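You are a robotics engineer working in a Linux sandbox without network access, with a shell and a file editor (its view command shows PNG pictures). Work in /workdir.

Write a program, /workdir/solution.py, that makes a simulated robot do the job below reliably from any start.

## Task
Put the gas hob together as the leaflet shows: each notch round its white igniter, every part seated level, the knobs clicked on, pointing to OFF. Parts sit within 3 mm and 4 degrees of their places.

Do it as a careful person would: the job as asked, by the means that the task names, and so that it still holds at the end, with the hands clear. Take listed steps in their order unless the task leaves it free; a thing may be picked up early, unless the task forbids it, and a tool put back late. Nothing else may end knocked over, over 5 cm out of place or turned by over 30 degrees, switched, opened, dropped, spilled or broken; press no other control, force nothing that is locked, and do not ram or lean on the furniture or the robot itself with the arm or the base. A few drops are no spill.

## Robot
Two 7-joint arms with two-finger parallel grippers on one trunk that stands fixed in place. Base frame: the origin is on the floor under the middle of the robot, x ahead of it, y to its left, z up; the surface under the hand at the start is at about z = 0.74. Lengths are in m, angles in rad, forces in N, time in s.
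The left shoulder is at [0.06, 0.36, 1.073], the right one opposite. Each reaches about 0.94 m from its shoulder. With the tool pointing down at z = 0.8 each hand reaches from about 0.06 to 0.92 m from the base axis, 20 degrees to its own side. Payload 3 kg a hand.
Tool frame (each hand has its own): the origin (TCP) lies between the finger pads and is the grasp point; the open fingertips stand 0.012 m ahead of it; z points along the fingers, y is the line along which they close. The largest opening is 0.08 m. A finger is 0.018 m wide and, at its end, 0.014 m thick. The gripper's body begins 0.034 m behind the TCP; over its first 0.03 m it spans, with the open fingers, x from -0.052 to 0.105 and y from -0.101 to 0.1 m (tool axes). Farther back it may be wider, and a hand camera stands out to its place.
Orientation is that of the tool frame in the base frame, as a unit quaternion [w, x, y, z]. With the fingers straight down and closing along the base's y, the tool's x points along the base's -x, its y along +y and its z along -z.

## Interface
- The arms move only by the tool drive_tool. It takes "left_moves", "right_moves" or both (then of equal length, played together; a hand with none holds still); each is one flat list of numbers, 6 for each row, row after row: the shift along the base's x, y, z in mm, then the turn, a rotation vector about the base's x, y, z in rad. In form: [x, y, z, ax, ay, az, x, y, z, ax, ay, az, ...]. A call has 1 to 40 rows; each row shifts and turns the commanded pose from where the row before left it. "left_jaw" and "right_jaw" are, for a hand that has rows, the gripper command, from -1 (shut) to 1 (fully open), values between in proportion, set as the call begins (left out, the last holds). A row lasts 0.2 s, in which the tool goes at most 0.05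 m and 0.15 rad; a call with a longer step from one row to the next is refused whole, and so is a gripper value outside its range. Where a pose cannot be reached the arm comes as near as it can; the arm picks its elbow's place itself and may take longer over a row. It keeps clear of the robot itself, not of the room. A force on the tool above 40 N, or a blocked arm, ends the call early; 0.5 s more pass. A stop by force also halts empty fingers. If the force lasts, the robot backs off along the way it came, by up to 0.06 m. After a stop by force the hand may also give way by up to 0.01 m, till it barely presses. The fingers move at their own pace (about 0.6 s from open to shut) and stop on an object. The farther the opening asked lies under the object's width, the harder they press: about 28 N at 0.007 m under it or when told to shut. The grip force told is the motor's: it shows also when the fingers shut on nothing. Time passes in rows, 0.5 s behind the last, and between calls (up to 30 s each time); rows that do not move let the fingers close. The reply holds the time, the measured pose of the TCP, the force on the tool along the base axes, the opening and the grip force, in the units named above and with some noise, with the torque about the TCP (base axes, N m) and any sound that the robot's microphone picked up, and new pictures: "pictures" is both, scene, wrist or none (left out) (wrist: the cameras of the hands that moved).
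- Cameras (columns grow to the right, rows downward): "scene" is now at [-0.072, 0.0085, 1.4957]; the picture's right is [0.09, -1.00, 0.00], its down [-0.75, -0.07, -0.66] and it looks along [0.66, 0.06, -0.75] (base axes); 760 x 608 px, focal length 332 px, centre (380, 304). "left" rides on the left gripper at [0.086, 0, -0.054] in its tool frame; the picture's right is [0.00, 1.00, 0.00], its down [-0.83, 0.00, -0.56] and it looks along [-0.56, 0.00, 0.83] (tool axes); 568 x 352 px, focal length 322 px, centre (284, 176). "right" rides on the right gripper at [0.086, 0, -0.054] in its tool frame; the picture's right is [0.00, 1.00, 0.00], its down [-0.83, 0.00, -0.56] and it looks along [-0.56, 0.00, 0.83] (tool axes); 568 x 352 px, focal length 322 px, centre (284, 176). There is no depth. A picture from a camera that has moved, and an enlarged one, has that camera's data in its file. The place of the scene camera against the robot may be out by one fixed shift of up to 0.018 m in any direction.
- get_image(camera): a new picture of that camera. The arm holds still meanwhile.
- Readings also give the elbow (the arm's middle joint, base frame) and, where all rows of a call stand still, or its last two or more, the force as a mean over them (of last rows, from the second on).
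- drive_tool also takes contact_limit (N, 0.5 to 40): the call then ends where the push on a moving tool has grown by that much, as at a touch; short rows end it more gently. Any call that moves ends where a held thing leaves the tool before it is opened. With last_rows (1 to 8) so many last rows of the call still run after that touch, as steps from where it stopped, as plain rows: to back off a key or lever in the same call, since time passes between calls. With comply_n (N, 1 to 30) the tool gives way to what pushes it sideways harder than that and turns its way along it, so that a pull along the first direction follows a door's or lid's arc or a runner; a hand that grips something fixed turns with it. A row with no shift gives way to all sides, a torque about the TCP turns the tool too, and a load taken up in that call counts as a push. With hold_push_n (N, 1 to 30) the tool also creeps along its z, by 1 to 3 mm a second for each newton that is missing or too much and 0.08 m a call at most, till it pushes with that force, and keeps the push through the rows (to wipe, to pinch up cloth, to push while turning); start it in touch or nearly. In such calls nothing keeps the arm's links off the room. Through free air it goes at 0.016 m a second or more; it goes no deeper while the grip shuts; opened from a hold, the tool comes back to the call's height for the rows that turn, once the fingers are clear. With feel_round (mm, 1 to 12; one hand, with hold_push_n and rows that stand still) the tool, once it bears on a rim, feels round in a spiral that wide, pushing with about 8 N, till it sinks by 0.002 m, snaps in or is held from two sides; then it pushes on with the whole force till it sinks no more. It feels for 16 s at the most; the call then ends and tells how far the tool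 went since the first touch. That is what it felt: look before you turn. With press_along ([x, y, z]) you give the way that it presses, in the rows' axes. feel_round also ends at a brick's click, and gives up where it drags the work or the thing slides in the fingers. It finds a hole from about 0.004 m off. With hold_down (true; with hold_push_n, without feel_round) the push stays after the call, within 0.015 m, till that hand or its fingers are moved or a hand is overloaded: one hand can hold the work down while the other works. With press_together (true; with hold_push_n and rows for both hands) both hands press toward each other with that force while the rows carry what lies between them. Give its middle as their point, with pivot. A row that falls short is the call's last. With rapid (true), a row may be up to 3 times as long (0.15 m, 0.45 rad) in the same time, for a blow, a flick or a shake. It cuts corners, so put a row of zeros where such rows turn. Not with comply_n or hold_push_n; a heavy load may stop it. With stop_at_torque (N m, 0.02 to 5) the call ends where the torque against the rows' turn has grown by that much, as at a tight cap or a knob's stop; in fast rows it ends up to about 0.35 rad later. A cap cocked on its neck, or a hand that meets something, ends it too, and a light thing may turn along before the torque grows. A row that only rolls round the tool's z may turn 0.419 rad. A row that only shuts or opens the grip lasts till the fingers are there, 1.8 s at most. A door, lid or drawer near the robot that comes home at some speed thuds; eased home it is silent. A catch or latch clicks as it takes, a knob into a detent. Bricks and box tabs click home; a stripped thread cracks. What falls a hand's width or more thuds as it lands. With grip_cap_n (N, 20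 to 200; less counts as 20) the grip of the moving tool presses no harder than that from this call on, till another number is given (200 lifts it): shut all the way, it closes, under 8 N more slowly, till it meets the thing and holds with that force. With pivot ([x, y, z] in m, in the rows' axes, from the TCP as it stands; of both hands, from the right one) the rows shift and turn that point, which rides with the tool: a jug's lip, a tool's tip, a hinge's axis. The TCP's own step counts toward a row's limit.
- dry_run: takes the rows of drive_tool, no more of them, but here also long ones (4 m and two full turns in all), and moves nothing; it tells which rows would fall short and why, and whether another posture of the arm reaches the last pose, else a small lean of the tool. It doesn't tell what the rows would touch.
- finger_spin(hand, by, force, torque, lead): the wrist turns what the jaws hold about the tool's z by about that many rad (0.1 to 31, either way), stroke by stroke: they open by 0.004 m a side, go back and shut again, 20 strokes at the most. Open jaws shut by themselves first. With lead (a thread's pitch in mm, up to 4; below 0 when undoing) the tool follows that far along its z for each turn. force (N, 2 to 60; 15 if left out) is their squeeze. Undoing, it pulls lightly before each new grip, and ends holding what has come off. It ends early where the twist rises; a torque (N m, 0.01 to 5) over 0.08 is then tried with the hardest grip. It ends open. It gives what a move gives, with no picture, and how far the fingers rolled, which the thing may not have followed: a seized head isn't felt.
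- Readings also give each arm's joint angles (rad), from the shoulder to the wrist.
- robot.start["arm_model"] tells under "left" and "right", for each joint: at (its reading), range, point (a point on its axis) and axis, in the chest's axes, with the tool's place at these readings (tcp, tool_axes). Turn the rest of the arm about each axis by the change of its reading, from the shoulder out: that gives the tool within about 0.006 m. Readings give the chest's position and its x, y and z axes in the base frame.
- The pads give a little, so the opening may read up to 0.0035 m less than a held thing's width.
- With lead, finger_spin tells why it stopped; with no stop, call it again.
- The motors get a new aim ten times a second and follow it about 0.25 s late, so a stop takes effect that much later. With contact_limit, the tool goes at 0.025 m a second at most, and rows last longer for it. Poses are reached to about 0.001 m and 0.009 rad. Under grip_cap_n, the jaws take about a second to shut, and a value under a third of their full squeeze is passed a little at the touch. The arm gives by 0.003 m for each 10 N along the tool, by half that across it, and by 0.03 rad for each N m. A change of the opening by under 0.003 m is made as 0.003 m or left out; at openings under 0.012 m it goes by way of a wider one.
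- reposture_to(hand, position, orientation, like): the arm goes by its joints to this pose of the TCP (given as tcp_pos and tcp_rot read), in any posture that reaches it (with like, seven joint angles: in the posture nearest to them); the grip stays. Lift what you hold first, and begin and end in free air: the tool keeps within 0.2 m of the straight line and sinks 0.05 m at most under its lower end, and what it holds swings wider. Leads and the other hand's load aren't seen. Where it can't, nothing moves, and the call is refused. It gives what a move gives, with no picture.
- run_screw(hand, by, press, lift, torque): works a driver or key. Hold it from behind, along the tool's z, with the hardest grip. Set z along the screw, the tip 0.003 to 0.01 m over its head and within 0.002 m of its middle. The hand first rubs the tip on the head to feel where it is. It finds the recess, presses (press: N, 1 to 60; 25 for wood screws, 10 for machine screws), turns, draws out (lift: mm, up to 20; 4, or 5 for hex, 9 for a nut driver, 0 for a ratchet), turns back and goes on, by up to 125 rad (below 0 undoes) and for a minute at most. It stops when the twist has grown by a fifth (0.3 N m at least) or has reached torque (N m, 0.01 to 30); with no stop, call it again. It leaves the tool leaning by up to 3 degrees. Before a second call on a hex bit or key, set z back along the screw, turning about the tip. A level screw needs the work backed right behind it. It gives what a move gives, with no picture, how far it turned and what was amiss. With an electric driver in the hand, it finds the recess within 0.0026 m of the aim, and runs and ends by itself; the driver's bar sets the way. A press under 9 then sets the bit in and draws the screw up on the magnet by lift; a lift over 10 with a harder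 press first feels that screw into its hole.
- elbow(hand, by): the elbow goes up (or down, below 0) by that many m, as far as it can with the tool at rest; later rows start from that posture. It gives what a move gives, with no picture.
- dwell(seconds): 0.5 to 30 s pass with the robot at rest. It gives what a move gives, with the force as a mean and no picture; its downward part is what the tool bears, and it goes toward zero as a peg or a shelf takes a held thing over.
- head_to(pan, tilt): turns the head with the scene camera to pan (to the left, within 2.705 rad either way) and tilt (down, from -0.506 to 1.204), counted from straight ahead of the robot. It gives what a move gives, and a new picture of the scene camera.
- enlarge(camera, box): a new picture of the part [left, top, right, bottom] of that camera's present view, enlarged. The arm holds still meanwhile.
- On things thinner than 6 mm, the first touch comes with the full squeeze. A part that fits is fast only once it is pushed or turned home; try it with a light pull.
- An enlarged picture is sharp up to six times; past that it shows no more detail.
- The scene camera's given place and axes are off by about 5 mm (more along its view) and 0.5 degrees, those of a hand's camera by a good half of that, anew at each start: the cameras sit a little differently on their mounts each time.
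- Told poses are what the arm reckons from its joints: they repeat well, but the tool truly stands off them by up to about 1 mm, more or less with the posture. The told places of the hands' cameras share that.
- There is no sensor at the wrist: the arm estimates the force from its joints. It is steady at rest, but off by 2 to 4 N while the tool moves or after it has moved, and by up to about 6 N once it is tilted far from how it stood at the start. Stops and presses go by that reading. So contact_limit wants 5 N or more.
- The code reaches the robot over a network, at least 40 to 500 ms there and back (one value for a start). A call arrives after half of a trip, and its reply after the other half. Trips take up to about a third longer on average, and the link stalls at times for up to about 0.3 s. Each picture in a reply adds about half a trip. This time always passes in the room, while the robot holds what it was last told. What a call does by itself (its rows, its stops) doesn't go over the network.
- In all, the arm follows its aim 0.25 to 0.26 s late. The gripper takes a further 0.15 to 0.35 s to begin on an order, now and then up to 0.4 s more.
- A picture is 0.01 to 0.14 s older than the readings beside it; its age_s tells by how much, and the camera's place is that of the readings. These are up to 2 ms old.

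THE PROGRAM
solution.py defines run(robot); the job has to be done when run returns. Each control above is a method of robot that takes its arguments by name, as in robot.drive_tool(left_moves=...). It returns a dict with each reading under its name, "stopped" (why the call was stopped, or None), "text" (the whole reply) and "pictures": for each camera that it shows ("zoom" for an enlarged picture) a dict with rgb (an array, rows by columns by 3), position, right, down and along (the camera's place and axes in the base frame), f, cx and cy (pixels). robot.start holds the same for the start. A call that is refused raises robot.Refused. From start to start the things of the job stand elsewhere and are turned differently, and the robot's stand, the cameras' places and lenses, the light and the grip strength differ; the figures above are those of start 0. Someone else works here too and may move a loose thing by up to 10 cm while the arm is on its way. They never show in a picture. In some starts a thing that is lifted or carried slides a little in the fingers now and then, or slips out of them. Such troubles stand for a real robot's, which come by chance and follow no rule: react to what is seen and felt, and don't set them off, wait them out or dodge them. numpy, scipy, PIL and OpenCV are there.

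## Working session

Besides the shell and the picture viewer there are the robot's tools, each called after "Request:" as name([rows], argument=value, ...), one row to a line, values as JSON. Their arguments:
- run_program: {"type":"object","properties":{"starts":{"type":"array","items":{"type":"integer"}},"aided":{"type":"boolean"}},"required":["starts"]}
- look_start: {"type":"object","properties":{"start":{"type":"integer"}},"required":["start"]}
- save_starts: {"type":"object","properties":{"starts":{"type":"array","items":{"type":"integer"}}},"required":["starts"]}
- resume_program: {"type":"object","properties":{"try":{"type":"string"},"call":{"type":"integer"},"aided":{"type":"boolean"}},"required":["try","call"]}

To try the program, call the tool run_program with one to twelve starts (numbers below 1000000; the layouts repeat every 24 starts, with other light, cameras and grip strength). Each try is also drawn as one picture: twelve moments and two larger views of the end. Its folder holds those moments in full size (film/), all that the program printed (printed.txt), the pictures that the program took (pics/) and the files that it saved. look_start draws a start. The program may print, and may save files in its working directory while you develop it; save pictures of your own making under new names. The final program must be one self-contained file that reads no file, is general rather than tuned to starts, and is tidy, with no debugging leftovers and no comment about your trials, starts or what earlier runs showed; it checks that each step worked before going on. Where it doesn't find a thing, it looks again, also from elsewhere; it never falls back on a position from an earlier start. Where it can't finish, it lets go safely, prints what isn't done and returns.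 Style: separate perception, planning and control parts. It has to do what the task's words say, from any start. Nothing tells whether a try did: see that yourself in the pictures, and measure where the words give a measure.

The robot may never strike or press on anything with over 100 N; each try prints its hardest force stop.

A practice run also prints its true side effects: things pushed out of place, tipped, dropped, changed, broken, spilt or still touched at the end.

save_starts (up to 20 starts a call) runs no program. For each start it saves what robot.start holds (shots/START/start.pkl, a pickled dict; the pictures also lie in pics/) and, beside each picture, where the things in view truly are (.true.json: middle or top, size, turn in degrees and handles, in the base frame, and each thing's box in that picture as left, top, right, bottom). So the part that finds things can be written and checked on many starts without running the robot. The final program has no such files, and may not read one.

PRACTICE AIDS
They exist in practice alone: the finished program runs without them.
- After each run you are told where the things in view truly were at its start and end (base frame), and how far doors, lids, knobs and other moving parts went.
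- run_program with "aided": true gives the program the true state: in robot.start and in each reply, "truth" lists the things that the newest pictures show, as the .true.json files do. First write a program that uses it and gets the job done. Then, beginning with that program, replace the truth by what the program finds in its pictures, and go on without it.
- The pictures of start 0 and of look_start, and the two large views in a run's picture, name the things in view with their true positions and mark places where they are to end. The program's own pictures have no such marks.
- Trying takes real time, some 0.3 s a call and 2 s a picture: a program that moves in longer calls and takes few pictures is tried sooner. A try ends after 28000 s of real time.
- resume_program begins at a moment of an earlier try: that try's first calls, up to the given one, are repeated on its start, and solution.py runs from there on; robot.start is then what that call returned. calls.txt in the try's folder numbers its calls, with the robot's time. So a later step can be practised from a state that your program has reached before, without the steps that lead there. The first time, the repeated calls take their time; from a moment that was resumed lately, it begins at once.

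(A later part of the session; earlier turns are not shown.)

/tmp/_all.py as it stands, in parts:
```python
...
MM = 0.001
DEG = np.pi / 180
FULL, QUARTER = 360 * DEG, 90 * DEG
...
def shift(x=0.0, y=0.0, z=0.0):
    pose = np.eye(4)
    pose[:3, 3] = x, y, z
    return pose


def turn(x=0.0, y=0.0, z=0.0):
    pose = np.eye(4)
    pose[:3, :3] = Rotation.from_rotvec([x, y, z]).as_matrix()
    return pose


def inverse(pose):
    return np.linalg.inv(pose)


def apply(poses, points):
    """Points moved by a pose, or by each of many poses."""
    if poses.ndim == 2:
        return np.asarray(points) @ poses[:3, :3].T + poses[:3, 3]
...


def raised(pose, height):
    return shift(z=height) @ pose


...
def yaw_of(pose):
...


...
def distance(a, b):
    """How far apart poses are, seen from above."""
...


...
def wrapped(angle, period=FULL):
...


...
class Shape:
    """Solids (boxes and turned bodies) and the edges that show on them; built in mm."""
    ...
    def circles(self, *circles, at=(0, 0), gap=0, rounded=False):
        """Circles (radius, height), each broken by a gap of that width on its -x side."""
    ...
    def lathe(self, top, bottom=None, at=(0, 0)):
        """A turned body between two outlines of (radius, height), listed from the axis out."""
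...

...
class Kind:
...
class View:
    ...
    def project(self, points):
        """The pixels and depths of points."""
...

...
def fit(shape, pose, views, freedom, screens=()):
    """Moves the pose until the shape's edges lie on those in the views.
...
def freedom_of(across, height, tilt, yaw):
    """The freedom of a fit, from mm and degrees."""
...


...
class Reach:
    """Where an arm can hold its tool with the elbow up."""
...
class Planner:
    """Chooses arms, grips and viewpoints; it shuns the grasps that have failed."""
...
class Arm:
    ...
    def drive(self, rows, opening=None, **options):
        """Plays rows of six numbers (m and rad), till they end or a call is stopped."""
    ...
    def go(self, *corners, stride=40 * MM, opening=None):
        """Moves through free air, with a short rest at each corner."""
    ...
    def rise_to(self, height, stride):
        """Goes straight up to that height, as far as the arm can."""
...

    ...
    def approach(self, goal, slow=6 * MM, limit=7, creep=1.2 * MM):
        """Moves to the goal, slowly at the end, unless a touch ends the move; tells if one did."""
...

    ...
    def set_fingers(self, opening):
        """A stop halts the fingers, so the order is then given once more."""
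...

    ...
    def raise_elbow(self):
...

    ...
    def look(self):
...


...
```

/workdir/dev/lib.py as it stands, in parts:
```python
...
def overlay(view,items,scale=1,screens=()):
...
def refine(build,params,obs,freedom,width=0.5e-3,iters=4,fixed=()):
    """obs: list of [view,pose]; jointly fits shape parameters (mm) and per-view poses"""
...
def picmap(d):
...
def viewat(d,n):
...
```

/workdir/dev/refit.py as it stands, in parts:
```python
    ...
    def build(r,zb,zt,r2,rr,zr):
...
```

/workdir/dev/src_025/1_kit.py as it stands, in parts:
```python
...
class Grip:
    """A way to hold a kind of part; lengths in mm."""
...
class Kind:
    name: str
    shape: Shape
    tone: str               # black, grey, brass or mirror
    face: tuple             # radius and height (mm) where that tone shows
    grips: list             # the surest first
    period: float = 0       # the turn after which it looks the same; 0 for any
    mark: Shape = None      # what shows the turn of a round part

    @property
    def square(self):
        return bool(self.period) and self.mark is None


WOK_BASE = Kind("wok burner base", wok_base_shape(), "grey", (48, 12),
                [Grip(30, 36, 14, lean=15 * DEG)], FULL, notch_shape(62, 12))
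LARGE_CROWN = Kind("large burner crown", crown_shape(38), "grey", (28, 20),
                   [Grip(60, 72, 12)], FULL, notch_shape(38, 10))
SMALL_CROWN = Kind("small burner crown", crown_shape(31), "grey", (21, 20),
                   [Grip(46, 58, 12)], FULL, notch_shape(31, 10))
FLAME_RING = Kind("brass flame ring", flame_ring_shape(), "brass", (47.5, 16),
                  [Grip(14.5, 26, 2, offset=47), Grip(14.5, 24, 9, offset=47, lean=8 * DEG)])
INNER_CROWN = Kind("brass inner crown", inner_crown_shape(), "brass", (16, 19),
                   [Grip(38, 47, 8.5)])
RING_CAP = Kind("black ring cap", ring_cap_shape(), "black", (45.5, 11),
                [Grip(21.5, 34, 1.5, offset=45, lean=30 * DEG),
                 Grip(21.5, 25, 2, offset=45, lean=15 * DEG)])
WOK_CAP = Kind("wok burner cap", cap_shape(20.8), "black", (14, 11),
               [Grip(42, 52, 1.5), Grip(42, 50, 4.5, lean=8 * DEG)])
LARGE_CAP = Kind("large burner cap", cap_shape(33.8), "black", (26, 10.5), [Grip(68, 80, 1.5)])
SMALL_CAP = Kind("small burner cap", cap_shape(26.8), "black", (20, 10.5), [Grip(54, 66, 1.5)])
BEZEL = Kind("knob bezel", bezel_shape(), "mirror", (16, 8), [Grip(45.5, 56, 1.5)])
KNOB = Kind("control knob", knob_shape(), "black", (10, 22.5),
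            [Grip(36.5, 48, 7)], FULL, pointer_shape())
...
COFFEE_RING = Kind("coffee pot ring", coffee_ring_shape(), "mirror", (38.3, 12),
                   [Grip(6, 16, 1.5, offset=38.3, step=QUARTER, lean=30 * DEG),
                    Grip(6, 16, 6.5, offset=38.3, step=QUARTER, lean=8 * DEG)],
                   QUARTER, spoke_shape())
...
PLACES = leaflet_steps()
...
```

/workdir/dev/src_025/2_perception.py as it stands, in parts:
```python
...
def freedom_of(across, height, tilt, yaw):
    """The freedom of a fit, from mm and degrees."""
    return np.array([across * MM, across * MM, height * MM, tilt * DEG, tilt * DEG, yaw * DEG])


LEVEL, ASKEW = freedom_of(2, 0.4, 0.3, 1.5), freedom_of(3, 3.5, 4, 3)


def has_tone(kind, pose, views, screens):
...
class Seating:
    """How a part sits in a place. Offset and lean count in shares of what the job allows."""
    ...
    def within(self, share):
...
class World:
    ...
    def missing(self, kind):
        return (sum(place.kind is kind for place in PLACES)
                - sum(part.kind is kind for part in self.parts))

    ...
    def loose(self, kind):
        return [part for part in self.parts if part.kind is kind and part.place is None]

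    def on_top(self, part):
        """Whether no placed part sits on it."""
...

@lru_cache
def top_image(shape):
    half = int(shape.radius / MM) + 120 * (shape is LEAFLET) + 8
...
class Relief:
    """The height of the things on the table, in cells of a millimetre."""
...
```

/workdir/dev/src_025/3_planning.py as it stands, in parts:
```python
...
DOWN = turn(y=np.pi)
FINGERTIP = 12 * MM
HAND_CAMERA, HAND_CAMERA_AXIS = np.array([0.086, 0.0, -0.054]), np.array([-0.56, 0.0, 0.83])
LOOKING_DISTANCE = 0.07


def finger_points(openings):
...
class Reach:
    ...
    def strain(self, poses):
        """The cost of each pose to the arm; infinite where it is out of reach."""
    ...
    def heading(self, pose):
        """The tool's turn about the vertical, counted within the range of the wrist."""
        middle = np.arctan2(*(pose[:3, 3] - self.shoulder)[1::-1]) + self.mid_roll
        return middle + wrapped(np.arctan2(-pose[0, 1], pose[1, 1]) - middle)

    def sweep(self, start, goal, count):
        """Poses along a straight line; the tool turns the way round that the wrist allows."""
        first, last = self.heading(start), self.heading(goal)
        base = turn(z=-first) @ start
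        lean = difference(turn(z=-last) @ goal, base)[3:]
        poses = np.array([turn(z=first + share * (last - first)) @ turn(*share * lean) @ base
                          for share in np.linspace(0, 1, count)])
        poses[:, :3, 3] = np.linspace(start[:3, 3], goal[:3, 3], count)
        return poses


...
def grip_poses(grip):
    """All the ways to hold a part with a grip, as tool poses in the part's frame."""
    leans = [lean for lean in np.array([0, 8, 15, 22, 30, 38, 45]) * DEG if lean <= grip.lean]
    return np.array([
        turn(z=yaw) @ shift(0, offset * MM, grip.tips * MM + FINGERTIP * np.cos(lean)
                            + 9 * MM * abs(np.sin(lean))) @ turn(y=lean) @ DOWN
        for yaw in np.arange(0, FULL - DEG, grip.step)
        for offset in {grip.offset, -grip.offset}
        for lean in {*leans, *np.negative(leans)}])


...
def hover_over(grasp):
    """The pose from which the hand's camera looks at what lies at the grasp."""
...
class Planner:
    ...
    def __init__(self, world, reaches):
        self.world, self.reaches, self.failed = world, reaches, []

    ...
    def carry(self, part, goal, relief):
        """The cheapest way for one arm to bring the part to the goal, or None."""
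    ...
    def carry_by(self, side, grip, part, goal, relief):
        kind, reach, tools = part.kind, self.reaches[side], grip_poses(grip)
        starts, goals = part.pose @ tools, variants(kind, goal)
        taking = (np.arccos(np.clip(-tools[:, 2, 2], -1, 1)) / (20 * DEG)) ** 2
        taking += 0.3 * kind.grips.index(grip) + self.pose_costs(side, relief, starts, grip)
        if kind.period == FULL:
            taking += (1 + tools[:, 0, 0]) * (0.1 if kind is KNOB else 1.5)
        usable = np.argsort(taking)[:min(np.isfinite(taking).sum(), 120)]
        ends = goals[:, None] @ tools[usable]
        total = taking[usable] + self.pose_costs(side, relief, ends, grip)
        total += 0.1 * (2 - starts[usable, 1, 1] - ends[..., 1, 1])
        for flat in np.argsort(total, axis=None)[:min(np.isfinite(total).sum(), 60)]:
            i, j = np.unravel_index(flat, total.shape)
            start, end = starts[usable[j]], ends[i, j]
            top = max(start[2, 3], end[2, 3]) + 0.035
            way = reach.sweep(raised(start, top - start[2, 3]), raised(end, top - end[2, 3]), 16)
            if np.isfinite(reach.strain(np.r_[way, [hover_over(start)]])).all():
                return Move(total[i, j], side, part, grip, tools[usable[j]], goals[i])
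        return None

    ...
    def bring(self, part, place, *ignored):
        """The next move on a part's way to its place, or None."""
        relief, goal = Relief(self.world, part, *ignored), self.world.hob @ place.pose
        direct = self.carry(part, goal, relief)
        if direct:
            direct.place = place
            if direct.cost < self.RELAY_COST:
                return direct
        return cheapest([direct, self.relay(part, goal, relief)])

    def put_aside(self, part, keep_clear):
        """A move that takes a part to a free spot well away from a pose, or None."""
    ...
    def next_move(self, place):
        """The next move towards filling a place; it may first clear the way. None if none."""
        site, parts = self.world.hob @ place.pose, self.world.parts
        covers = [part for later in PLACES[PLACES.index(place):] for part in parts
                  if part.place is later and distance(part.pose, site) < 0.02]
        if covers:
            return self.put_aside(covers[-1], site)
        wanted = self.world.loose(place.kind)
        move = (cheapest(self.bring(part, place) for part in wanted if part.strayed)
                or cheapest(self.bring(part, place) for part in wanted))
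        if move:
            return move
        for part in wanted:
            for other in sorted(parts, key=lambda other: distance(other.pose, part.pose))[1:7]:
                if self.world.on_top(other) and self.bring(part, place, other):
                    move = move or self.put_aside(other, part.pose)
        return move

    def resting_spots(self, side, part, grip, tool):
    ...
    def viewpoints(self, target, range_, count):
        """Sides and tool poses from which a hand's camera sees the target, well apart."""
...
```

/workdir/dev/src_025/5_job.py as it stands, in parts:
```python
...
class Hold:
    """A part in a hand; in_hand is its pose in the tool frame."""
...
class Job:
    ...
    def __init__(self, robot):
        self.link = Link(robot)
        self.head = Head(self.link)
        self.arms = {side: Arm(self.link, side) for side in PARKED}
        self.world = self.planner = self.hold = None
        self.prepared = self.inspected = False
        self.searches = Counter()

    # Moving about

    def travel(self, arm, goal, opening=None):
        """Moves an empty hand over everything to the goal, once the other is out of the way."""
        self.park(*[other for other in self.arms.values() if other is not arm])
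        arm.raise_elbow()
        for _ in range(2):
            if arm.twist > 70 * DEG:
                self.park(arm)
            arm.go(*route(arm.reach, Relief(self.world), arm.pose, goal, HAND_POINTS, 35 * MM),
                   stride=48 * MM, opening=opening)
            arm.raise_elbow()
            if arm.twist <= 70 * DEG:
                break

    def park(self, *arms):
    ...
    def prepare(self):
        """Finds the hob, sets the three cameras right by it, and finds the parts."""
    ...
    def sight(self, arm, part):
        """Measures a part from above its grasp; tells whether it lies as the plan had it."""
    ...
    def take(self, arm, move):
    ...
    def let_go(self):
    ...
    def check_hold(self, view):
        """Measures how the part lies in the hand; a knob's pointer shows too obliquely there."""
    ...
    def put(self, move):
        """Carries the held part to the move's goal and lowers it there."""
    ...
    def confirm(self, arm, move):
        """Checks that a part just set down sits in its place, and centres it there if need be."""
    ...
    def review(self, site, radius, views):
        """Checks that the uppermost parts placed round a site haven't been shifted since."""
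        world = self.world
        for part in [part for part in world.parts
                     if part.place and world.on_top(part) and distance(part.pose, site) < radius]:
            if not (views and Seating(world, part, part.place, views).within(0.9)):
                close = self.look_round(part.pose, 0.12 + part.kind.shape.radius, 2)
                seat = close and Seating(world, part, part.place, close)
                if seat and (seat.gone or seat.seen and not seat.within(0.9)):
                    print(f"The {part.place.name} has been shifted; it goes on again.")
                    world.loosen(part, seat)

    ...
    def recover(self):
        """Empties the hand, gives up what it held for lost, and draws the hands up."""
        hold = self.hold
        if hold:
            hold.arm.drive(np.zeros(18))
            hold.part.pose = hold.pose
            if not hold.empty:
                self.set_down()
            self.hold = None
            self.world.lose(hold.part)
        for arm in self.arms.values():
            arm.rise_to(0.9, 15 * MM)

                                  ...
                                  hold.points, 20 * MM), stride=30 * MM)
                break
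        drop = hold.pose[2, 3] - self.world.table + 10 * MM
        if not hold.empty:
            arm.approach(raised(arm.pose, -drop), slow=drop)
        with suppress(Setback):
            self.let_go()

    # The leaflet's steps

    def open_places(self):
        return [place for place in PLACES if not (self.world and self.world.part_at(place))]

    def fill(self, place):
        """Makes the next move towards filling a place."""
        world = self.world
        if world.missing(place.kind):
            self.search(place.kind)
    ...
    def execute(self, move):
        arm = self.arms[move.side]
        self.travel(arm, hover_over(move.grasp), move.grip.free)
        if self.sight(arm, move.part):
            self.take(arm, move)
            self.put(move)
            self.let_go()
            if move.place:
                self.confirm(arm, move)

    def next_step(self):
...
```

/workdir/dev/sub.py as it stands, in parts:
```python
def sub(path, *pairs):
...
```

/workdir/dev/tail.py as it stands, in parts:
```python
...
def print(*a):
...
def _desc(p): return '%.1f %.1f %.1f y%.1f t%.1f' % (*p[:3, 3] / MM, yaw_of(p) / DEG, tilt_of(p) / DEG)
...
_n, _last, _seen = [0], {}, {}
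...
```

```bash
cd /workdir && python3 - <<'E'
exec(open('dev/sub.py').read())
sub('src/1_kit.py',
'''    mark: Shape = None      # what shows the turn of a round part

''','''    mark: Shape = None      # what shows the turn of a round part
    righted: "Kind" = None  # for a part that lies upside down, its kind the right way up

    @property
    def proper(self):
        return self.righted or self

''')
sub('src/2_perception.py',
'''        return (sum(place.kind is kind for place in PLACES)
                - sum(part.kind is kind for part in self.parts))''',
'''        return (sum(place.kind is kind.proper for place in PLACES)
                - sum(part.kind.proper is kind.proper for part in self.parts))''',
'''if part.kind is kind and part.place is None]''','''if part.kind.proper is kind and part.place is None]''')
sub('src/3_planning.py',
'''LOOKING_DISTANCE = 0.07
''','''LOOKING_DISTANCE = 0.07
HANDOVER = shift(0.55, 0.0, 1.0)
''',
'''wrapped(np.arctan2(-pose[0, 1], pose[1, 1]) - middle)''','''wrapped(yaw_of(pose @ DOWN) - middle)''',
'''    def sweep(self, start, goal, count):''','''    def at_handover(self, tool, heading):
        """For a tool pose in a part's frame: an upright pose beside the hand-over, and the pose
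        there, on its side with the part's foot towards the other arm."""
        side = np.sign(self.shoulder[1])
        tool = turn(z=side * heading - yaw_of(tool @ DOWN)) @ tool
        return HANDOVER @ shift(y=0.25 * side) @ tool, HANDOVER @ turn(x=-side * QUARTER) @ tool

    def sweep(self, start, goal, count):''',
'''        self.world, self.reaches, self.failed = world, reaches, []''',
'''        self.world, self.reaches, self.failed, self.freed = world, reaches, [], None''',
'''        direct = self.carry(part, goal, relief)
''','''        if part.kind.righted:
            return self.carry(part, HANDOVER, relief)
        direct = self.carry(part, goal, relief)
''',
'''        site, parts = self.world.hob @ place.pose, self.world.parts
        covers''','''        site, parts = self.world.hob @ place.pose, self.world.parts
        freed, self.freed = self.freed, None
        if freed in parts and (move := self.put_aside(freed, freed.pose)):
            return move
        covers''',
'''                if self.world.on_top(other) and self.bring(part, place, other):
                    move = move or self.put_aside(other, part.pose)
        return move
''','''                if (self.world.on_top(other) and self.bring(part, place, other)
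                        and (move := self.put_aside(other, part.pose))):
                    self.freed = other.place and part
                    return move
        return None
''')
sub('src/5_job.py',
'''        self.park(*[other for other in self.arms.values() if other is not arm])
        arm.raise_elbow()
        for _ in range(2):
            if arm.twist > 70 * DEG:
                self.park(arm)''',
'''        self.park(self.other(arm))
        arm.raise_elbow()
        for _ in range(2):
            if arm.twist > 70 * DEG or not arm.reach.allows(arm.pose, goal):
                self.park(arm)''',
'''    # Moving about

''','''    # Moving about

    def other(self, arm):
        return next(other for other in self.arms.values() if other is not arm)

''',
'''            if not (views and Seating(world, part, part.place, views).within(0.9)):''','''            if not (views and Seating(world, part, part.place, views).within(0.7)):''',
'''not seat.within(0.9)):''','''not seat.within(0.8)):''',
'''        if hold:
            hold.arm.drive(np.zeros(18))
''','''        if hold:
            hold.arm.drive(np.zeros(18))
            self.park(self.other(hold.arm))
''',
'''    # The leaflet's steps
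''','''    def turn_over(self):
        """Holds out a part that lay upside down; the other hand takes its top and sets it down."""
        giver, part = self.hold.arm, self.hold.part
        taker, kind = self.other(giver), part.kind.righted
        grip = kind.grips[0]
        tool = upright_grasp(grip)
        giver.go(raised(giver.pose, 0.06), stride=15 * MM)
        self.check_hold(giver.look())
        giver.rise_to(0.95, 30 * MM)
        giver.go(*giver.reach.at_handover(inverse(self.hold.in_hand), 0), stride=30 * MM)
        beside, grasp = taker.reach.at_handover(raised(tool, -kind.shape.height), -QUARTER)
        taker.go(beside, hover_over(grasp), opening=grip.free)
        taken = Hold(taker, part, grip, inverse(tool))
        if not taker.approach(grasp, slow=20 * MM) or distance(taker.pose, grasp) < 4 * MM:
            taker.set_fingers(grip.squeeze)
        if taken.firm:
            taken, self.hold, part.kind = self.hold, taken, kind
        taken.arm.set_fingers(taken.grip.free)
        taken.arm.go(hover_over(taken.arm.pose), stride=15 * MM)
        self.recover()

    # The leaflet's steps
''',
'''        if self.sight(arm, move.part):
            self.take(arm, move)
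            self.put(move)
            self.let_go()
            if move.place:
                self.confirm(arm, move)
''','''        if not self.sight(arm, move.part):
            return
        self.take(arm, move)
        if move.part.kind.righted:
            self.turn_over()
            return
        self.put(move)
        self.let_go()
        if move.place:
            self.confirm(arm, move)
''')
sub('src/3_planning.py',
'''    def at_handover(self''','''    def allows(self, start, goal):
        """Whether the straight way between two poses stays within reach."""
        return np.isfinite(self.strain(self.sweep(start, goal, 16))).all()

    def at_handover(self''',
'''            way = reach.sweep(raised(start, top - start[2, 3]), raised(end, top - end[2, 3]), 16)
            if np.isfinite(reach.strain(np.r_[way, [hover_over(start)]])).all():
''','''            if (reach.allows(raised(start, top - start[2, 3]), raised(end, top - end[2, 3]))
                    and np.isfinite(reach.strain(hover_over(start)))):
''',
'''@lru_cache
def grip_poses(grip):''','''def grip_pose(grip, offset, lean):
    """A tool pose, in the part's frame, that holds a part with a grip."""
    height = grip.tips * MM + FINGERTIP * np.cos(lean) + 9 * MM * abs(np.sin(lean))
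    return shift(0, offset * MM, height) @ turn(y=lean) @ DOWN


@lru_cache
def grip_poses(grip):''',
'''    """All the ways to hold a part with a grip, as tool poses in the part's frame."""''','''    """All the ways to hold a part with a grip."""''',
'''    return np.array([
        turn(z=yaw) @ shift(0, offset * MM, grip.tips * MM + FINGERTIP * np.cos(lean)
                            + 9 * MM * abs(np.sin(lean))) @ turn(y=lean) @ DOWN
        for yaw in np.arange(0, FULL - DEG, grip.step)
        for offset in {grip.offset, -grip.offset}
        for lean in {*leans, *np.negative(leans)}])''',
'''    return np.array([turn(z=yaw) @ grip_pose(grip, offset, lean)
                     for yaw in np.arange(0, FULL - DEG, grip.step)
                     for offset in {grip.offset, -grip.offset}
                     for lean in {*leans, *np.negative(leans)}])''')
sub('src/5_job.py','tool = upright_grasp(grip)','tool = grip_pose(grip, grip.offset, 0)')
E
cat > dev/exp_flip.py <<'E'


import dataclasses
_FLIP = {BEZEL: Grip(45.5, 56, 1.5), FLAME_RING: Grip(14.5, 26, 2, offset=47), RING_CAP: Grip(21.5, 34, 1.5, offset=45), COFFEE_RING: Grip(6, 16, 1.5, offset=38.3),
         KNOB: Grip(38, 48, 7), SMALL_CROWN: Grip(62, 74, 9), LARGE_CROWN: Grip(76, 80, 9), WOK_CAP: Grip(42, 52, 1), INNER_CROWN: Grip(38, 47, 1.5), SMALL_CAP: Grip(54, 66, 1), LARGE_CAP: Grip(68, 80, 1)}
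def _flip(job, kind):
    """turns an upright part over; it is left in world.lost"""
    part = job.world.loose(kind)[0]
    pseudo = dataclasses.replace(kind, name='flipped ' + kind.name, grips=[_FLIP[kind]], period=0, mark=None)
    for _ in range(3):
        part.kind = dataclasses.replace(kind, righted=pseudo)
        try:
            job.execute(job.planner.carry(part, HANDOVER, Relief(job.world, part)))
        except Setback as e:
            print('setback', e); job.recover()
        if part in job.world.lost: break
    return part, part.kind is pseudo
E
cat > dev/exp_flip1.py <<'E'
def _assemble(job):
    job.prepare()
    y = round(job.world.hob[1, 3], 2); x = round(job.world.hob[0, 3], 2)
    kinds = {(0.62, 0.1): [BEZEL, FLAME_RING, SMALL_CROWN, INNER_CROWN], (0.67, 0.15): [BEZEL, RING_CAP, KNOB, LARGE_CAP], (0.62, 0.2): [WOK_CAP, BEZEL, COFFEE_RING, LARGE_CROWN]}[x, y]
    for kind in kinds:
        part, ok = _flip(job, kind)
        job.world.lost.clear(); job.world.parts.append(part); part.kind = dataclasses.replace(part.kind, righted=None)
        for side, pose in job.planner.viewpoints(part.pose, 0.11 + kind.shape.radius, 3):
            with suppress(Setback):
                job.travel(job.arms[side], pose, 80); job.arms[side].look()
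                T = [t for t in _last['truth'] if t['name'] == kind.name and np.linalg.norm(t['centre'][:2] - part.pose[:2, 3]) < 0.02]
                print('PIC', _n[0], kind.name, '|', ok, _desc(part.pose), [(t['centre'], t.get('tilt')) for t in T])
Job.assemble = _assemble
E
python3 dev/build.py dev/tail.py dev/exp_flip.py dev/exp_flip1.py
```

```text
2058 lines
```

Request:
run_program(starts=[0,2,4], aided=true)

```text
start 0: the program ran to its end; ended at 435 s after 168 calls; force stops 1, the hardest at 40 N; side effects: none; picture: runs/030_start0/film.png
truly, at the start (base frame, m): wok burner base middle [0.664, -0.23, 0.752], turned -58.0 degrees; brass flame ring middle [0.781, 0.656, 0.748], turned -101.0 degrees; black ring cap middle [0.636, 0.69, 0.745], turned -100.0 degrees; brass inner crown middle [0.474, -0.2, 0.749], turned -64.0 degrees; wok burner cap middle [0.502, -0.269, 0.746], turned -93.0 degrees; large burner crown middle [0.64, -0.365, 0.75], turned -128.0 degrees; large burner cap middle [0.764, -0.434, 0.746], turned -95.0 degrees; small burner crown middle [0.615, -0.474, 0.75], turned -120.0 degrees; small burner cap middle [0.901, -0.4, 0.746], turned -93.0 degrees; knob bezel middle [0.416, -0.306, 0.744], turned -108.0 degrees; knob bezel middle [0.429, -0.408, 0.744], turned -94.0 degrees; knob bezel middle [0.434, -0.491, 0.744], turned -108.0 degrees; large pan support middle [0.518, 0.449, 0.768], turned -84.0 degrees; small pan support middle [0.844, 0.451, 0.768], turned -69.0 degrees; small pan support middle [0.909, -0.244, 0.768], turned -78.0 degrees; coffee pot ring middle [0.483, 0.642, 0.746], turned -89.0 degrees
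truly, at the end (base frame, m):

start 2: the program ran to its end; ended at 447 s after 176 calls; force stops 0; side effects: none; picture: runs/030_start2/film.png
truly, at the start (base frame, m): wok burner base middle [0.667, -0.18, 0.752], turned -66.0 degrees; brass flame ring middle [0.835, 0.728, 0.748], turned -97.0 degrees; black ring cap middle [0.699, 0.71, 0.745], turned -89.0 degrees; brass inner crown middle [0.441, -0.117, 0.749], turned -89.0 degrees; wok burner cap middle [0.535, -0.142, 0.746], turned -99.0 degrees; large burner crown middle [0.69, -0.315, 0.75], turned -128.0 degrees; large burner cap middle [0.816, -0.397, 0.746], turned -101.0 degrees; small burner crown middle [0.672, -0.453, 0.75], turned -151.0 degrees; small burner cap middle [0.911, -0.374, 0.746], turned -81.0 degrees; knob bezel middle [0.444, -0.177, 0.744], turned -93.0 degrees; knob bezel middle [0.457, -0.255, 0.744], turned -125.0 degrees; knob bezel middle [0.491, -0.365, 0.744], turned -100.0 degrees; large pan support middle [0.593, 0.499, 0.768], turned -86.0 degrees; small pan support middle [0.865, 0.503, 0.768], turned -80.0 degrees; small pan support middle [0.905, -0.205, 0.768], turned -105.0 degrees; coffee pot ring middle [0.514, 0.704, 0.746], turned -112.0 degrees
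truly, at the end (base frame, m): wok burner base middle [0.667, -0.18, 0.752], turned -66.0 degrees; brass flame ring middle [0.835, 0.728, 0.748], turned -97.0 degrees; black ring cap middle [0.58, 0.131, 0.785], turned 87.0 degrees; brass inner crown middle [0.441, -0.117, 0.749], turned -89.0 degrees; wok burner cap middle [0.535, -0.142, 0.746], turned -99.0 degrees; large burner crown middle [0.69, -0.315, 0.75], turned -128.0 degrees; large burner cap middle [0.49, 0.061, 0.786], turned 102.0 degrees; small burner crown middle [0.672, -0.453, 0.75], turned -151.0 degrees; small burner cap middle [0.911, -0.374, 0.746], turned -81.0 degrees; knob bezel middle [0.529, -0.007, 0.784], turned 46.0 degrees; knob bezel middle [0.457, -0.255, 0.744], turned -125.0 degrees; knob bezel middle [0.491, -0.365, 0.744], turned -100.0 degrees; large pan support middle [0.593, 0.499, 0.768], turned -86.0 degrees; small pan support middle [0.865, 0.503, 0.768], turned -80.0 degrees; small pan support middle [0.905, -0.205, 0.768], turned -105.0 degrees; coffee pot ring middle [0.514, 0.704, 0.746], turned -112.0 degrees

start 4: the program ran to its end; ended at 405 s after 167 calls; force stops 0; side effects: none; picture: runs/030_start4/film.png
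truly, at the start (base frame, m): wok burner base middle [0.624, -0.131, 0.752], turned -69.0 degrees; brass flame ring middle [0.854, 0.75, 0.748], turned -102.0 degrees; black ring cap middle [0.646, 0.787, 0.745], turned -85.0 degrees; brass inner crown middle [0.43, -0.07, 0.749], turned -109.0 degrees; wok burner cap middle [0.466, -0.155, 0.746], turned -65.0 degrees; large burner crown middle [0.64, -0.265, 0.75], turned -128.0 degrees; large burner cap middle [0.764, -0.325, 0.746], turned -94.0 degrees; small burner crown middle [0.639, -0.402, 0.75], turned -123.0 degrees; small burner cap middle [0.883, -0.34, 0.746], turned -84.0 degrees; knob bezel middle [0.414, -0.24, 0.744], turned -76.0 degrees; knob bezel middle [0.416, -0.312, 0.744], turned -85.0 degrees; knob bezel middle [0.438, -0.422, 0.744], turned -74.0 degrees; large pan support middle [0.52, 0.572, 0.768], turned -90.0 degrees; small pan support middle [0.792, 0.553, 0.768], turned -105.0 degrees; small pan support middle [0.834, -0.139, 0.768], turned -87.0 degrees; coffee pot ring middle [0.44, 0.772, 0.746], turned -80.0 degrees
truly, at the end (base frame, m): wok burner base middle [0.624, -0.131, 0.752], turned -69.0 degrees; brass flame ring middle [0.854, 0.75, 0.748], turned -102.0 degrees; black ring cap middle [0.646, 0.787, 0.745], turned -85.0 degrees; brass inner crown middle [0.43, -0.07, 0.749], turned -109.0 degrees; wok burner cap middle [0.532, -0.08, 0.746], turned -63.0 degrees; large burner crown middle [0.518, -0.07, 0.757], turned 101.0 degrees; large burner cap middle [0.764, -0.325, 0.746], turned -94.0 degrees; small burner crown middle [0.639, -0.402, 0.75], turned -123.0 degrees; small burner cap middle [0.883, -0.34, 0.746], turned -84.0 degrees; knob bezel middle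 [0.414, -0.24, 0.744], turned -76.0 degrees; knob bezel middle [0.416, -0.312, 0.744], turned -85.0 degrees; knob bezel middle [0.538, 0.001, 0.784], turned 74.0 degrees; large pan support middle [0.52, 0.572, 0.768], turned -90.0 degrees; small pan support middle [0.792, 0.553, 0.768], turned -105.0 degrees; small pan support middle [0.834, -0.139, 0.768], turned -87.0 degrees; coffee pot ring middle [0.62, 0.07, 0.786], turned 86.0 degrees
```

```bash
cd /workdir && for d in runs/030*; do echo == $d; grep -v "^calib\|^Not in\|^ERR\|sight" $d/log.txt | cut -c1-170; done
```

```text
== runs/030_start0
    [29] REPOSTURE left [-0.574, -0.319, 0.021, 2.208, 0.009, 1.25, -0.559]
found 19 []
[42] t=83 MOVE right knob bezel g0 at 414.7 -304.5 740.7 y-0.0 t0.0 cost 0.0 lean 0 head -0 -> 550.0 0.0 1000.0 y0.0 t0.0
    grip 43.9 miss 0.2 0.1 0.7 -0.1 -0.1 0.5
    [52] check_hold q0.66 (0.66 0.68) s0.63 d 1.0 0.4 -0.2 -0.1 0.1 -0.0 | f-t 0.6 0.5 -0.2 t1 z[0.8, 0.809]
    [63] drive_tool row 23 (left hand): the force on the tool passed its limit at 40 N (the readings are from after the stop) heard=None open 43.9 55.8
PIC 68 knob bezel | True 570.9 31.3 779.3 y-89.9 t0.4 [([0.57, 0.03, 0.784], 180)]
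PIC 70 knob bezel | True 570.9 31.3 779.3 y-89.9 t0.4 [([0.57, 0.03, 0.784], 180)]
PIC 72 knob bezel | True 570.9 31.3 779.3 y-89.9 t0.4 [([0.57, 0.03, 0.784], 180)]
[72] t=189 MOVE left brass flame ring g0 at 782.3 657.9 740.1 y-0.0 t0.1 cost 0.0 lean 0 head -30 -> 550.0 0.0 1000.0 y30.0 t0.0
    grip 14.6 miss -0.3 -0.5 -0.6 0.0 0.0 0.2
    [81] check_hold q0.74 (0.74 0.75) s0.34 d 0.2 0.8 0.1 0.1 -0.2 0.0 | f-t 0.3 1.8 1.0 t0 z[0.799, 0.816]
    [98] REPOSTURE right [-0.468, -0.398, 0.014, 2.281, 0.005, 1.253, -0.454]
PIC 100 brass flame ring | True 549.6 161.5 778.9 y90.0 t0.0 [([0.549, 0.161, 0.788], 180)]
PIC 102 brass flame ring | True 549.6 161.5 778.9 y90.0 t0.0 [([0.549, 0.161, 0.788], 180)]
PIC 105 brass flame ring | True 549.6 161.5 778.9 y90.0 t0.0 [([0.549, 0.161, 0.788], 180)]
[105] t=280 MOVE right small burner crown g0 at 614.3 -472.5 740.4 y-18.7 t0.1 cost 0.0 lean 0 head -19 -> 550.0 0.0 1000.0 y0.0 t0.0
    grip 44.6 miss -0.3 -0.3 0.2 0.2 -0.0 0.5
    [117] check_hold q0.68 (0.68 0.68) s0.65 d 0.6 0.7 0.2 0.0 0.1 -0.0 | f-t -0.1 0.1 -0.3 t0 z[0.8, 0.82]
PIC 136 small burner crown | True 591.0 -39.3 779.5 y-89.6 t0.2 [([0.59, -0.039, 0.79], 180)]
PIC 139 small burner crown | True 591.0 -39.3 779.5 y-89.6 t0.2 [([0.59, -0.039, 0.79], 180)]
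PIC 142 small burner crown | True 591.0 -39.3 779.5 y-89.6 t0.2 [([0.59, -0.039, 0.79], 180)]
[142] t=376 MOVE left brass inner crown g0 at 472.8 -199.1 740.6 y0.0 t0.0 cost 0.0 lean 0 head -60 -> 550.0 0.0 1000.0 y60.0 t0.0
    grip 37.3 miss 0.0 -0.3 -0.1 -0.2 -0.1 0.2
    [153] drive_tool row 4 (left hand): the held thing left the tool heard=None open 0.0 79.7
setback the left hand didn't arrive: stopped in row 4 (left hand): the held thing left the tool; the commanded pose is now the measured one
PIC 159 brass inner crown | False 473.7 -199.3 786.3 y-0.1 t0.0 [([0.474, -0.2, 0.749], 0)]
PIC 162 brass inner crown | False 473.7 -199.3 786.3 y-0.1 t0.0 [([0.474, -0.2, 0.749], 0)]
PIC 166 brass inner crown | False 473.7 -199.3 786.3 y-0.1 t0.0 [([0.474, -0.2, 0.749], 0)]
END cpu 44 mem 486
== runs/030_start2
    [27] REPOSTURE left [-0.569, -0.321, 0.016, 2.211, 0.0, 1.25, -0.553]
found 19 []
[39] t=75 MOVE left knob bezel g0 at 443.4 -175.4 740.1 y-0.0 t0.1 cost 0.0 lean 0 head -45 -> 550.0 0.0 1000.0 y45.0 t0.0
    grip 44.1 miss 0.2 -0.3 -0.7 0.1 -0.0 -0.4
    [52] check_hold q0.55 (0.55 0.56) s0.64 d 0.8 0.7 -0.1 0.0 0.0 -0.0 | f-t 0.4 0.4 0.1 t0 z[0.8, 0.808]
PIC 68 knob bezel | True 529.3 -8.7 779.3 y89.8 t0.1 [([0.529, -0.007, 0.784], 180)]
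PIC 70 knob bezel | True 529.3 -8.7 779.3 y89.8 t0.1 [([0.529, -0.007, 0.784], 180)]
PIC 72 knob bezel | True 529.3 -8.7 779.3 y89.8 t0.1 [([0.529, -0.007, 0.784], 180)]
[72] t=187 MOVE left black ring cap g0 at 700.6 709.5 739.9 y-0.0 t0.1 cost 0.0 lean 0 head -0 -> 550.0 0.0 1000.0 y0.0 t0.0
    grip 21.7 miss -0.1 -0.1 0.2 0.0 0.0 0.0
    [81] check_hold q0.50 (0.50 0.51) s0.44 d 0.6 0.3 -0.2 0.1 0.0 -0.0 | f-t 0.9 0.9 0.5 t0 z[0.799, 0.811]
    [98] REPOSTURE right [-0.464, -0.396, 0.009, 2.281, 0.005, 1.253, -0.456]
PIC 100 black ring cap | True 580.3 130.8 778.7 y89.8 t0.2 [([0.58, 0.131, 0.785], 180)]
PIC 103 black ring cap | True 580.3 130.8 778.7 y89.8 t0.2 [([0.58, 0.131, 0.785], 180)]
PIC 106 black ring cap | True 580.3 130.8 778.7 y89.8 t0.2 [([0.58, 0.131, 0.785], 180)]
[106] t=273 MOVE right control knob g0 at 528.2 -436.5 739.7 y83.9 t0.1 cost 0.1 lean 0 head 84 -> 550.0 0.0 1000.0 y0.0 t0.0
    grip 36.0 miss 0.1 0.4 0.1 0.2 -0.1 -0.1
    [118] check_hold q0.53 (0.53 0.54) s0.60 d -0.4 0.4 0.2 0.2 -0.0 0.5 
    [135] REPOSTURE left [-0.534, -0.321, -0.016, 2.21, -0.007, 1.248, -0.545]
PIC 138 control knob | True 580.5 -19.7 781.0 y-90.0 t0.1 []
PIC 141 control knob | True 580.5 -19.7 781.0 y-90.0 t0.1 []
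PIC 144 control knob | True 580.5 -19.7 781.0 y-90.0 t0.1 []
[144] t=364 MOVE right large burner cap g0 at 814.2 -396.3 740.2 y-0.0 t0.0 cost 0.1 lean 0 head -0 -> 550.0 0.0 1000.0 y0.0 t0.0
    grip 67.0 miss -0.6 0.5 0.6 0.1 -0.2 0.2
    [154] check_hold q0.74 (0.74 0.74) s0.46 d -0.3 0.7 -0.4 -0.0 0.1 0.0 | f-t -0.3 -0.1 0.4 t0 z[0.8, 0.811]
PIC 170 large burner cap | True 489.6 60.9 779.0 y-89.8 t0.3 [([0.49, 0.061, 0.786], 180)]
PIC 172 large burner cap | True 489.6 60.9 779.0 y-89.8 t0.3 [([0.49, 0.061, 0.786], 180)]
PIC 174 large burner cap | True 489.6 60.9 779.0 y-89.8 t0.3 [([0.49, 0.061, 0.786], 180)]
END cpu 43 mem 477
== runs/030_start4
    [25] REPOSTURE left [-0.571, -0.318, 0.017, 2.208, 0.007, 1.251, -0.555]
found 19 []
[38] t=73 MOVE left wok burner cap g0 at 464.6 -153.7 740.5 y0.0 t0.0 cost 0.0 lean 0 head 0 -> 550.0 0.0 1000.0 y0.0 t0.0
setback the wok burner cap isn't where it was
PIC 48 wok burner cap | False 464.6 -153.7 740.5 y0.0 t0.0 []
PIC 51 wok burner cap | False 464.6 -153.7 740.5 y0.0 t0.0 []
PIC 54 wok burner cap | False 464.6 -153.7 740.5 y0.0 t0.0 []
[54] t=129 MOVE right knob bezel g0 at 436.2 -421.0 740.4 y0.0 t0.0 cost 0.0 lean 0 head 0 -> 550.0 0.0 1000.0 y0.0 t0.0
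    grip 43.6 miss 0.3 0.0 -0.0 -0.0 0.0 -0.0
    [65] check_hold q0.65 (0.65 0.66) s0.61 d 0.1 -0.1 -0.4 0.1 0.1 0.0 | f-t -0.1 -0.4 -0.9 t0 z[0.8, 0.808]
    [82] REPOSTURE left [-0.567, -0.319, 0.01, 2.208, 0.007, 1.253, -0.557]
PIC 84 knob bezel | True 538.7 -0.5 780.2 y-90.0 t0.2 [([0.539, 0.0, 0.784], 180)]
PIC 87 knob bezel | True 538.7 -0.5 780.2 y-90.0 t0.2 [([0.539, 0.0, 0.784], 180)]
PIC 89 knob bezel | True 538.7 -0.5 780.2 y-90.0 t0.2 [([0.539, 0.0, 0.784], 180)]
[89] t=217 MOVE left coffee pot ring g0 at 440.2 771.5 740.2 y10.2 t0.0 cost 0.0 lean 0 head 10 -> 550.0 0.0 1000.0 y0.0 t0.0
    grip 5.4 miss 0.1 0.1 -0.3 -0.0 0.2 -0.0
    [101] check_hold q0.69 (0.69 0.69) s0.61 d -0.6 0.3 -0.1 -0.1 0.0 0.3 | f-t -1.5 0.3 60.5 t0 z[0.74, 0.752]
    [118] REPOSTURE right [-0.471, -0.393, 0.014, 2.276, 0.009, 1.262, -0.457]
PIC 121 coffee pot ring | True 619.5 70.3 779.6 y89.7 t0.4 [([0.62, 0.07, 0.786], 180)]
PIC 124 coffee pot ring | True 619.5 70.3 779.6 y89.7 t0.4 [([0.62, 0.07, 0.786], 180)]
PIC 127 coffee pot ring | True 619.5 70.3 779.6 y89.7 t0.4 [([0.62, 0.07, 0.786], 180)]
[127] t=308 MOVE right large burner crown g0 at 639.2 -264.3 740.1 y-26.8 t0.1 cost 0.0 lean 0 head -27 -> 550.0 0.0 1000.0 y0.0 t0.0
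    grip 58.4 miss -0.3 0.7 0.7 -0.2 -0.2 0.2
    [139] check_hold q0.62 (0.62 0.62) s0.68 d 0.3 -0.4 0.0 0.0 0.2 -0.1 | f-t -0.4 -0.1 -0.2 t0 z[0.799, 0.819]
    [156] REPOSTURE left [-0.576, -0.319, 0.021, 2.208, 0.009, 1.253, -0.555]
PIC 159 large burner crown | True 519.5 -70.3 752.4 y-89.8 t0.2 [([0.518, -0.07, 0.757], 166)]
PIC 162 large burner crown | True 519.5 -70.3 752.4 y-89.8 t0.2 [([0.518, -0.07, 0.757], 166)]
PIC 165 large burner crown | True 519.5 -70.3 752.4 y-89.8 t0.2 [([0.518, -0.07, 0.757], 166)]
END cpu 33 mem 434
```

```bash
cd /workdir
python3 - <<'E'
exec(open('dev/lib.py').read())
out=[]
def crop(v,c,r,S=320):
    uv,dep=v.project(np.array(c)); h=r*v.f/dep
    M=np.array([[S/(2*h),0,S/2-uv[0]*S/2/h],[0,S/(2*h),S/2-uv[1]*S/2/h]])
    return cv2.warpAffine(v.rgb[:,:,::-1],M,(S,S),flags=cv2.INTER_CUBIC)[::-1,::-1]
for d,n,c,r in ((0,68,(.57,.03,.784),.03),(0,44,(.4147,-.3045,.744),.03),(2,70,(.529,-.007,.784),.03),(4,87,(.539,0,.784),.03),
   (0,100,(.549,.161,.788),.065),(2,100,(.58,.131,.785),.065),(4,121,(.62,.07,.786),.05),(2,138,(.58,-.02,.79),.03),
   (0,136,(.59,-.039,.79),.042),(0,139,(.59,-.039,.79),.042),(4,159,(.518,-.07,.757),.05),(2,141,(.58,-.02,.79),.03)):
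    P=picmap(f'runs/030_start{d}'); n=min(P,key=lambda k:abs(k-n))
    out.append(crop(viewat(f'runs/030_start{d}',n),c,r))
im=np.vstack([np.hstack(out[k:k+4]) for k in (0,4,8)]); im=(255*(im/255)**0.7).astype(np.uint8); cv2.imwrite('/tmp/flip.png',im)
E
```

```text
(no output)
```

View /tmp/flip.png

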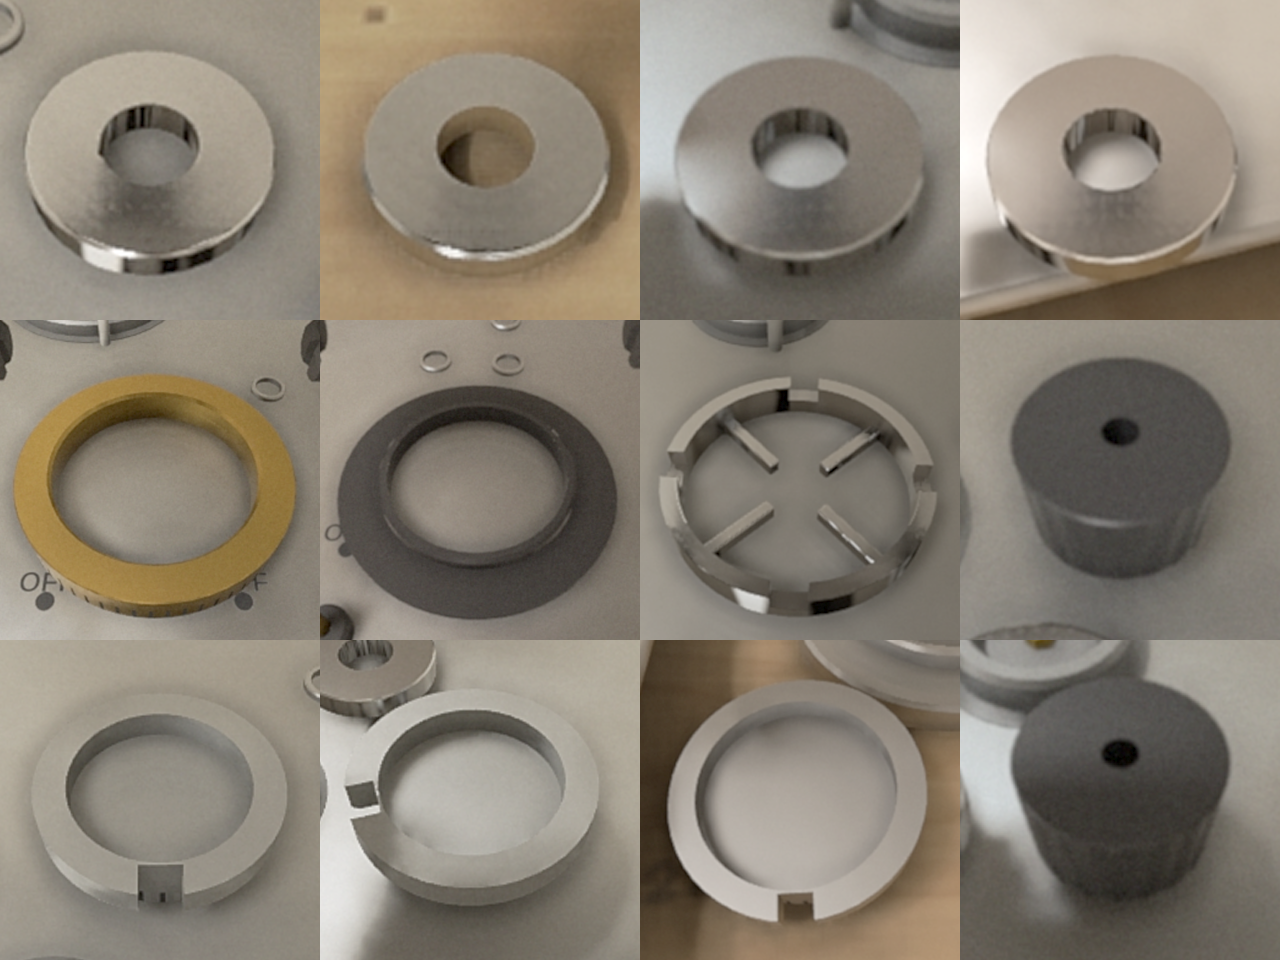

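```bash
cd /workdir && python3 - <<'E'
exec(open('dev/lib.py').read())
def obs(d,ns,c):
    P=picmap('runs/'+d); return [[viewat('runs/'+d,min(P,key=lambda k:abs(k-n))),shift(*c)] for n in ns]
def pre(S,O):
    for o in O: f=fit(S,o[1],[o[0]],freedom_of(2,0.5,0.3,0)); o[1]=f.pose; print('q%.2f s%.2f'%(f.quality,f.share),end=' ')
    print()
fr=freedom_of(1,0.3,0.3,0); ims=[]
def go(build,params,O):
    pre(build(**params),O); p=refine(build,params,O,fr,width=0.8e-3); S=build(**p); pre(S,O)
    v,pose=O[0]; im=overlay(v,[(S,pose)],3); uv,dep=v.project(apply(pose,[0,0,S.height/2])); h=int(3*1.25*S.radius*v.f/dep); x,y=(uv*3).astype(int)
    ims.append(cv2.resize(cv2.getRectSubPix(im,(2*h,2*h),(float(x),float(y))),(330,330),interpolation=cv2.INTER_AREA)[::-1,::-1])
def cap(r): return lambda a,b,s,c,d:(Shape().circles((r,a),(r,b),(r-s,b),(r-s,c),(r-s-d,12)).lathe([(0,12),(r-s-d,12),(r-s,c),(r-s+0.01,b),(r,b)],[(0,0),(r-2,0.7),(r,a)]))
go(cap(33.8),dict(a=2.5,b=5.8,s=9.3,c=10.7,d=1.3),obs('030_start2',(170,172,174),(.4896,.0609,.78))+obs('028_start38',(317,319),(.6994,.0101,.78)))
go(cap(26.8),dict(a=2.5,b=5.8,s=9.3,c=10.7,d=1.3),obs('028_start36',(398,400),(.4606,.0697,.78))+obs('028_start36',(452,454),(.5895,.1008,.78)))
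go(lambda s,c,d:Shape().circles((19,0),(19,11),(s,11),(s,c),(s-d,19)).lathe([(0,19),(s-d,19),(s,c),(s+.01,11),(19,11)]),dict(s=8.5,c=17.5,d=1.5),obs('028_start37',(187,189),(.6017,.1176,.78))+obs('028_start37',(583,585),(.6106,.3084,.78)))
go(lambda a,b,c,d:Shape().circles((31,20),(31,a),(31-b,20),gap=0).circles((31-c,d)).lathe([(0,d),(31-c,d),(31-b,20),(31,20)],[(0,0),(23,0),(23.01,10),(31,a)]),dict(a=11.6,b=8.3,c=9.5,d=13),obs('030_start0',(136,139,142),(.591,-.0393,.78)))
go(lambda h:Shape().circles((19,22.5),(h,22.5),(17.4,2)).lathe([(h,22.5),(19,22.5)],[(0,0),(16,0),(17.4,2),(19,22.5)]),dict(h=3.2),obs('030_start2',(138,141,144),(.5805,-.0197,.78)))
go(lambda a,b,c,d:Shape().circles((56,a),(56,2),(b,a),(b-d,11),(c,11)).lathe([(c,11),(b-d,11),(b,10),(b+.01,a),(56,a)]),dict(a=6,b=39.5,c=35,d=1),obs('030_start2',(100,103,106),(.5803,.1308,.78)))
cv2.imwrite('/tmp/m.png',np.vstack([np.hstack(ims[:3]),np.hstack(ims[3:])]))
E
```

```text
q0.57 s0.74 q0.53 s0.75 q0.53 s0.75 q0.63 s0.76 q0.62 s0.73 
a=4.46(0.25) b=7.06(0.13) s=9.77(0.05) c=11.80(0.14) d=-0.11(0.07)
q0.68 s0.75 q0.60 s0.75 q0.62 s0.75 q0.69 s0.76 q0.74 s0.76 
q0.64 s0.76 q0.64 s0.76 q0.67 s0.76 q0.62 s0.76 
a=4.79(0.36) b=7.26(0.22) s=9.81(0.08) c=11.88(0.26) d=-0.05(0.12)
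q0.70 s0.77 q0.70 s0.77 q0.72 s0.77 q0.74 s0.76 
q0.74 s0.77 q0.72 s0.75 q0.72 s0.76 q0.72 s0.76 
s=8.22(0.13) c=16.60(0.36) d=1.23(0.20)
q0.76 s0.72 q0.77 s0.72 q0.75 s0.72 q0.75 s0.72 
q0.56 s0.74 q0.60 s0.74 q0.51 s0.75 
a=11.65(0.28) b=8.23(0.07) c=7.78(0.25) d=11.48(0.41)
q0.63 s0.73 q0.66 s0.73 q0.56 s0.72 
q0.67 s0.75 q0.55 s0.75 q0.51 s0.75 
h=2.95(0.11)
q0.69 s0.75 q0.62 s0.75 q0.58 s0.75 
q0.42 s0.73 q0.41 s0.73 q0.41 s0.73 
a=4.75(0.16) b=39.37(0.11) c=35.44(0.07) d=0.53(0.14)
q0.61 s0.73 q0.58 s0.73 q0.58 s0.73 
```

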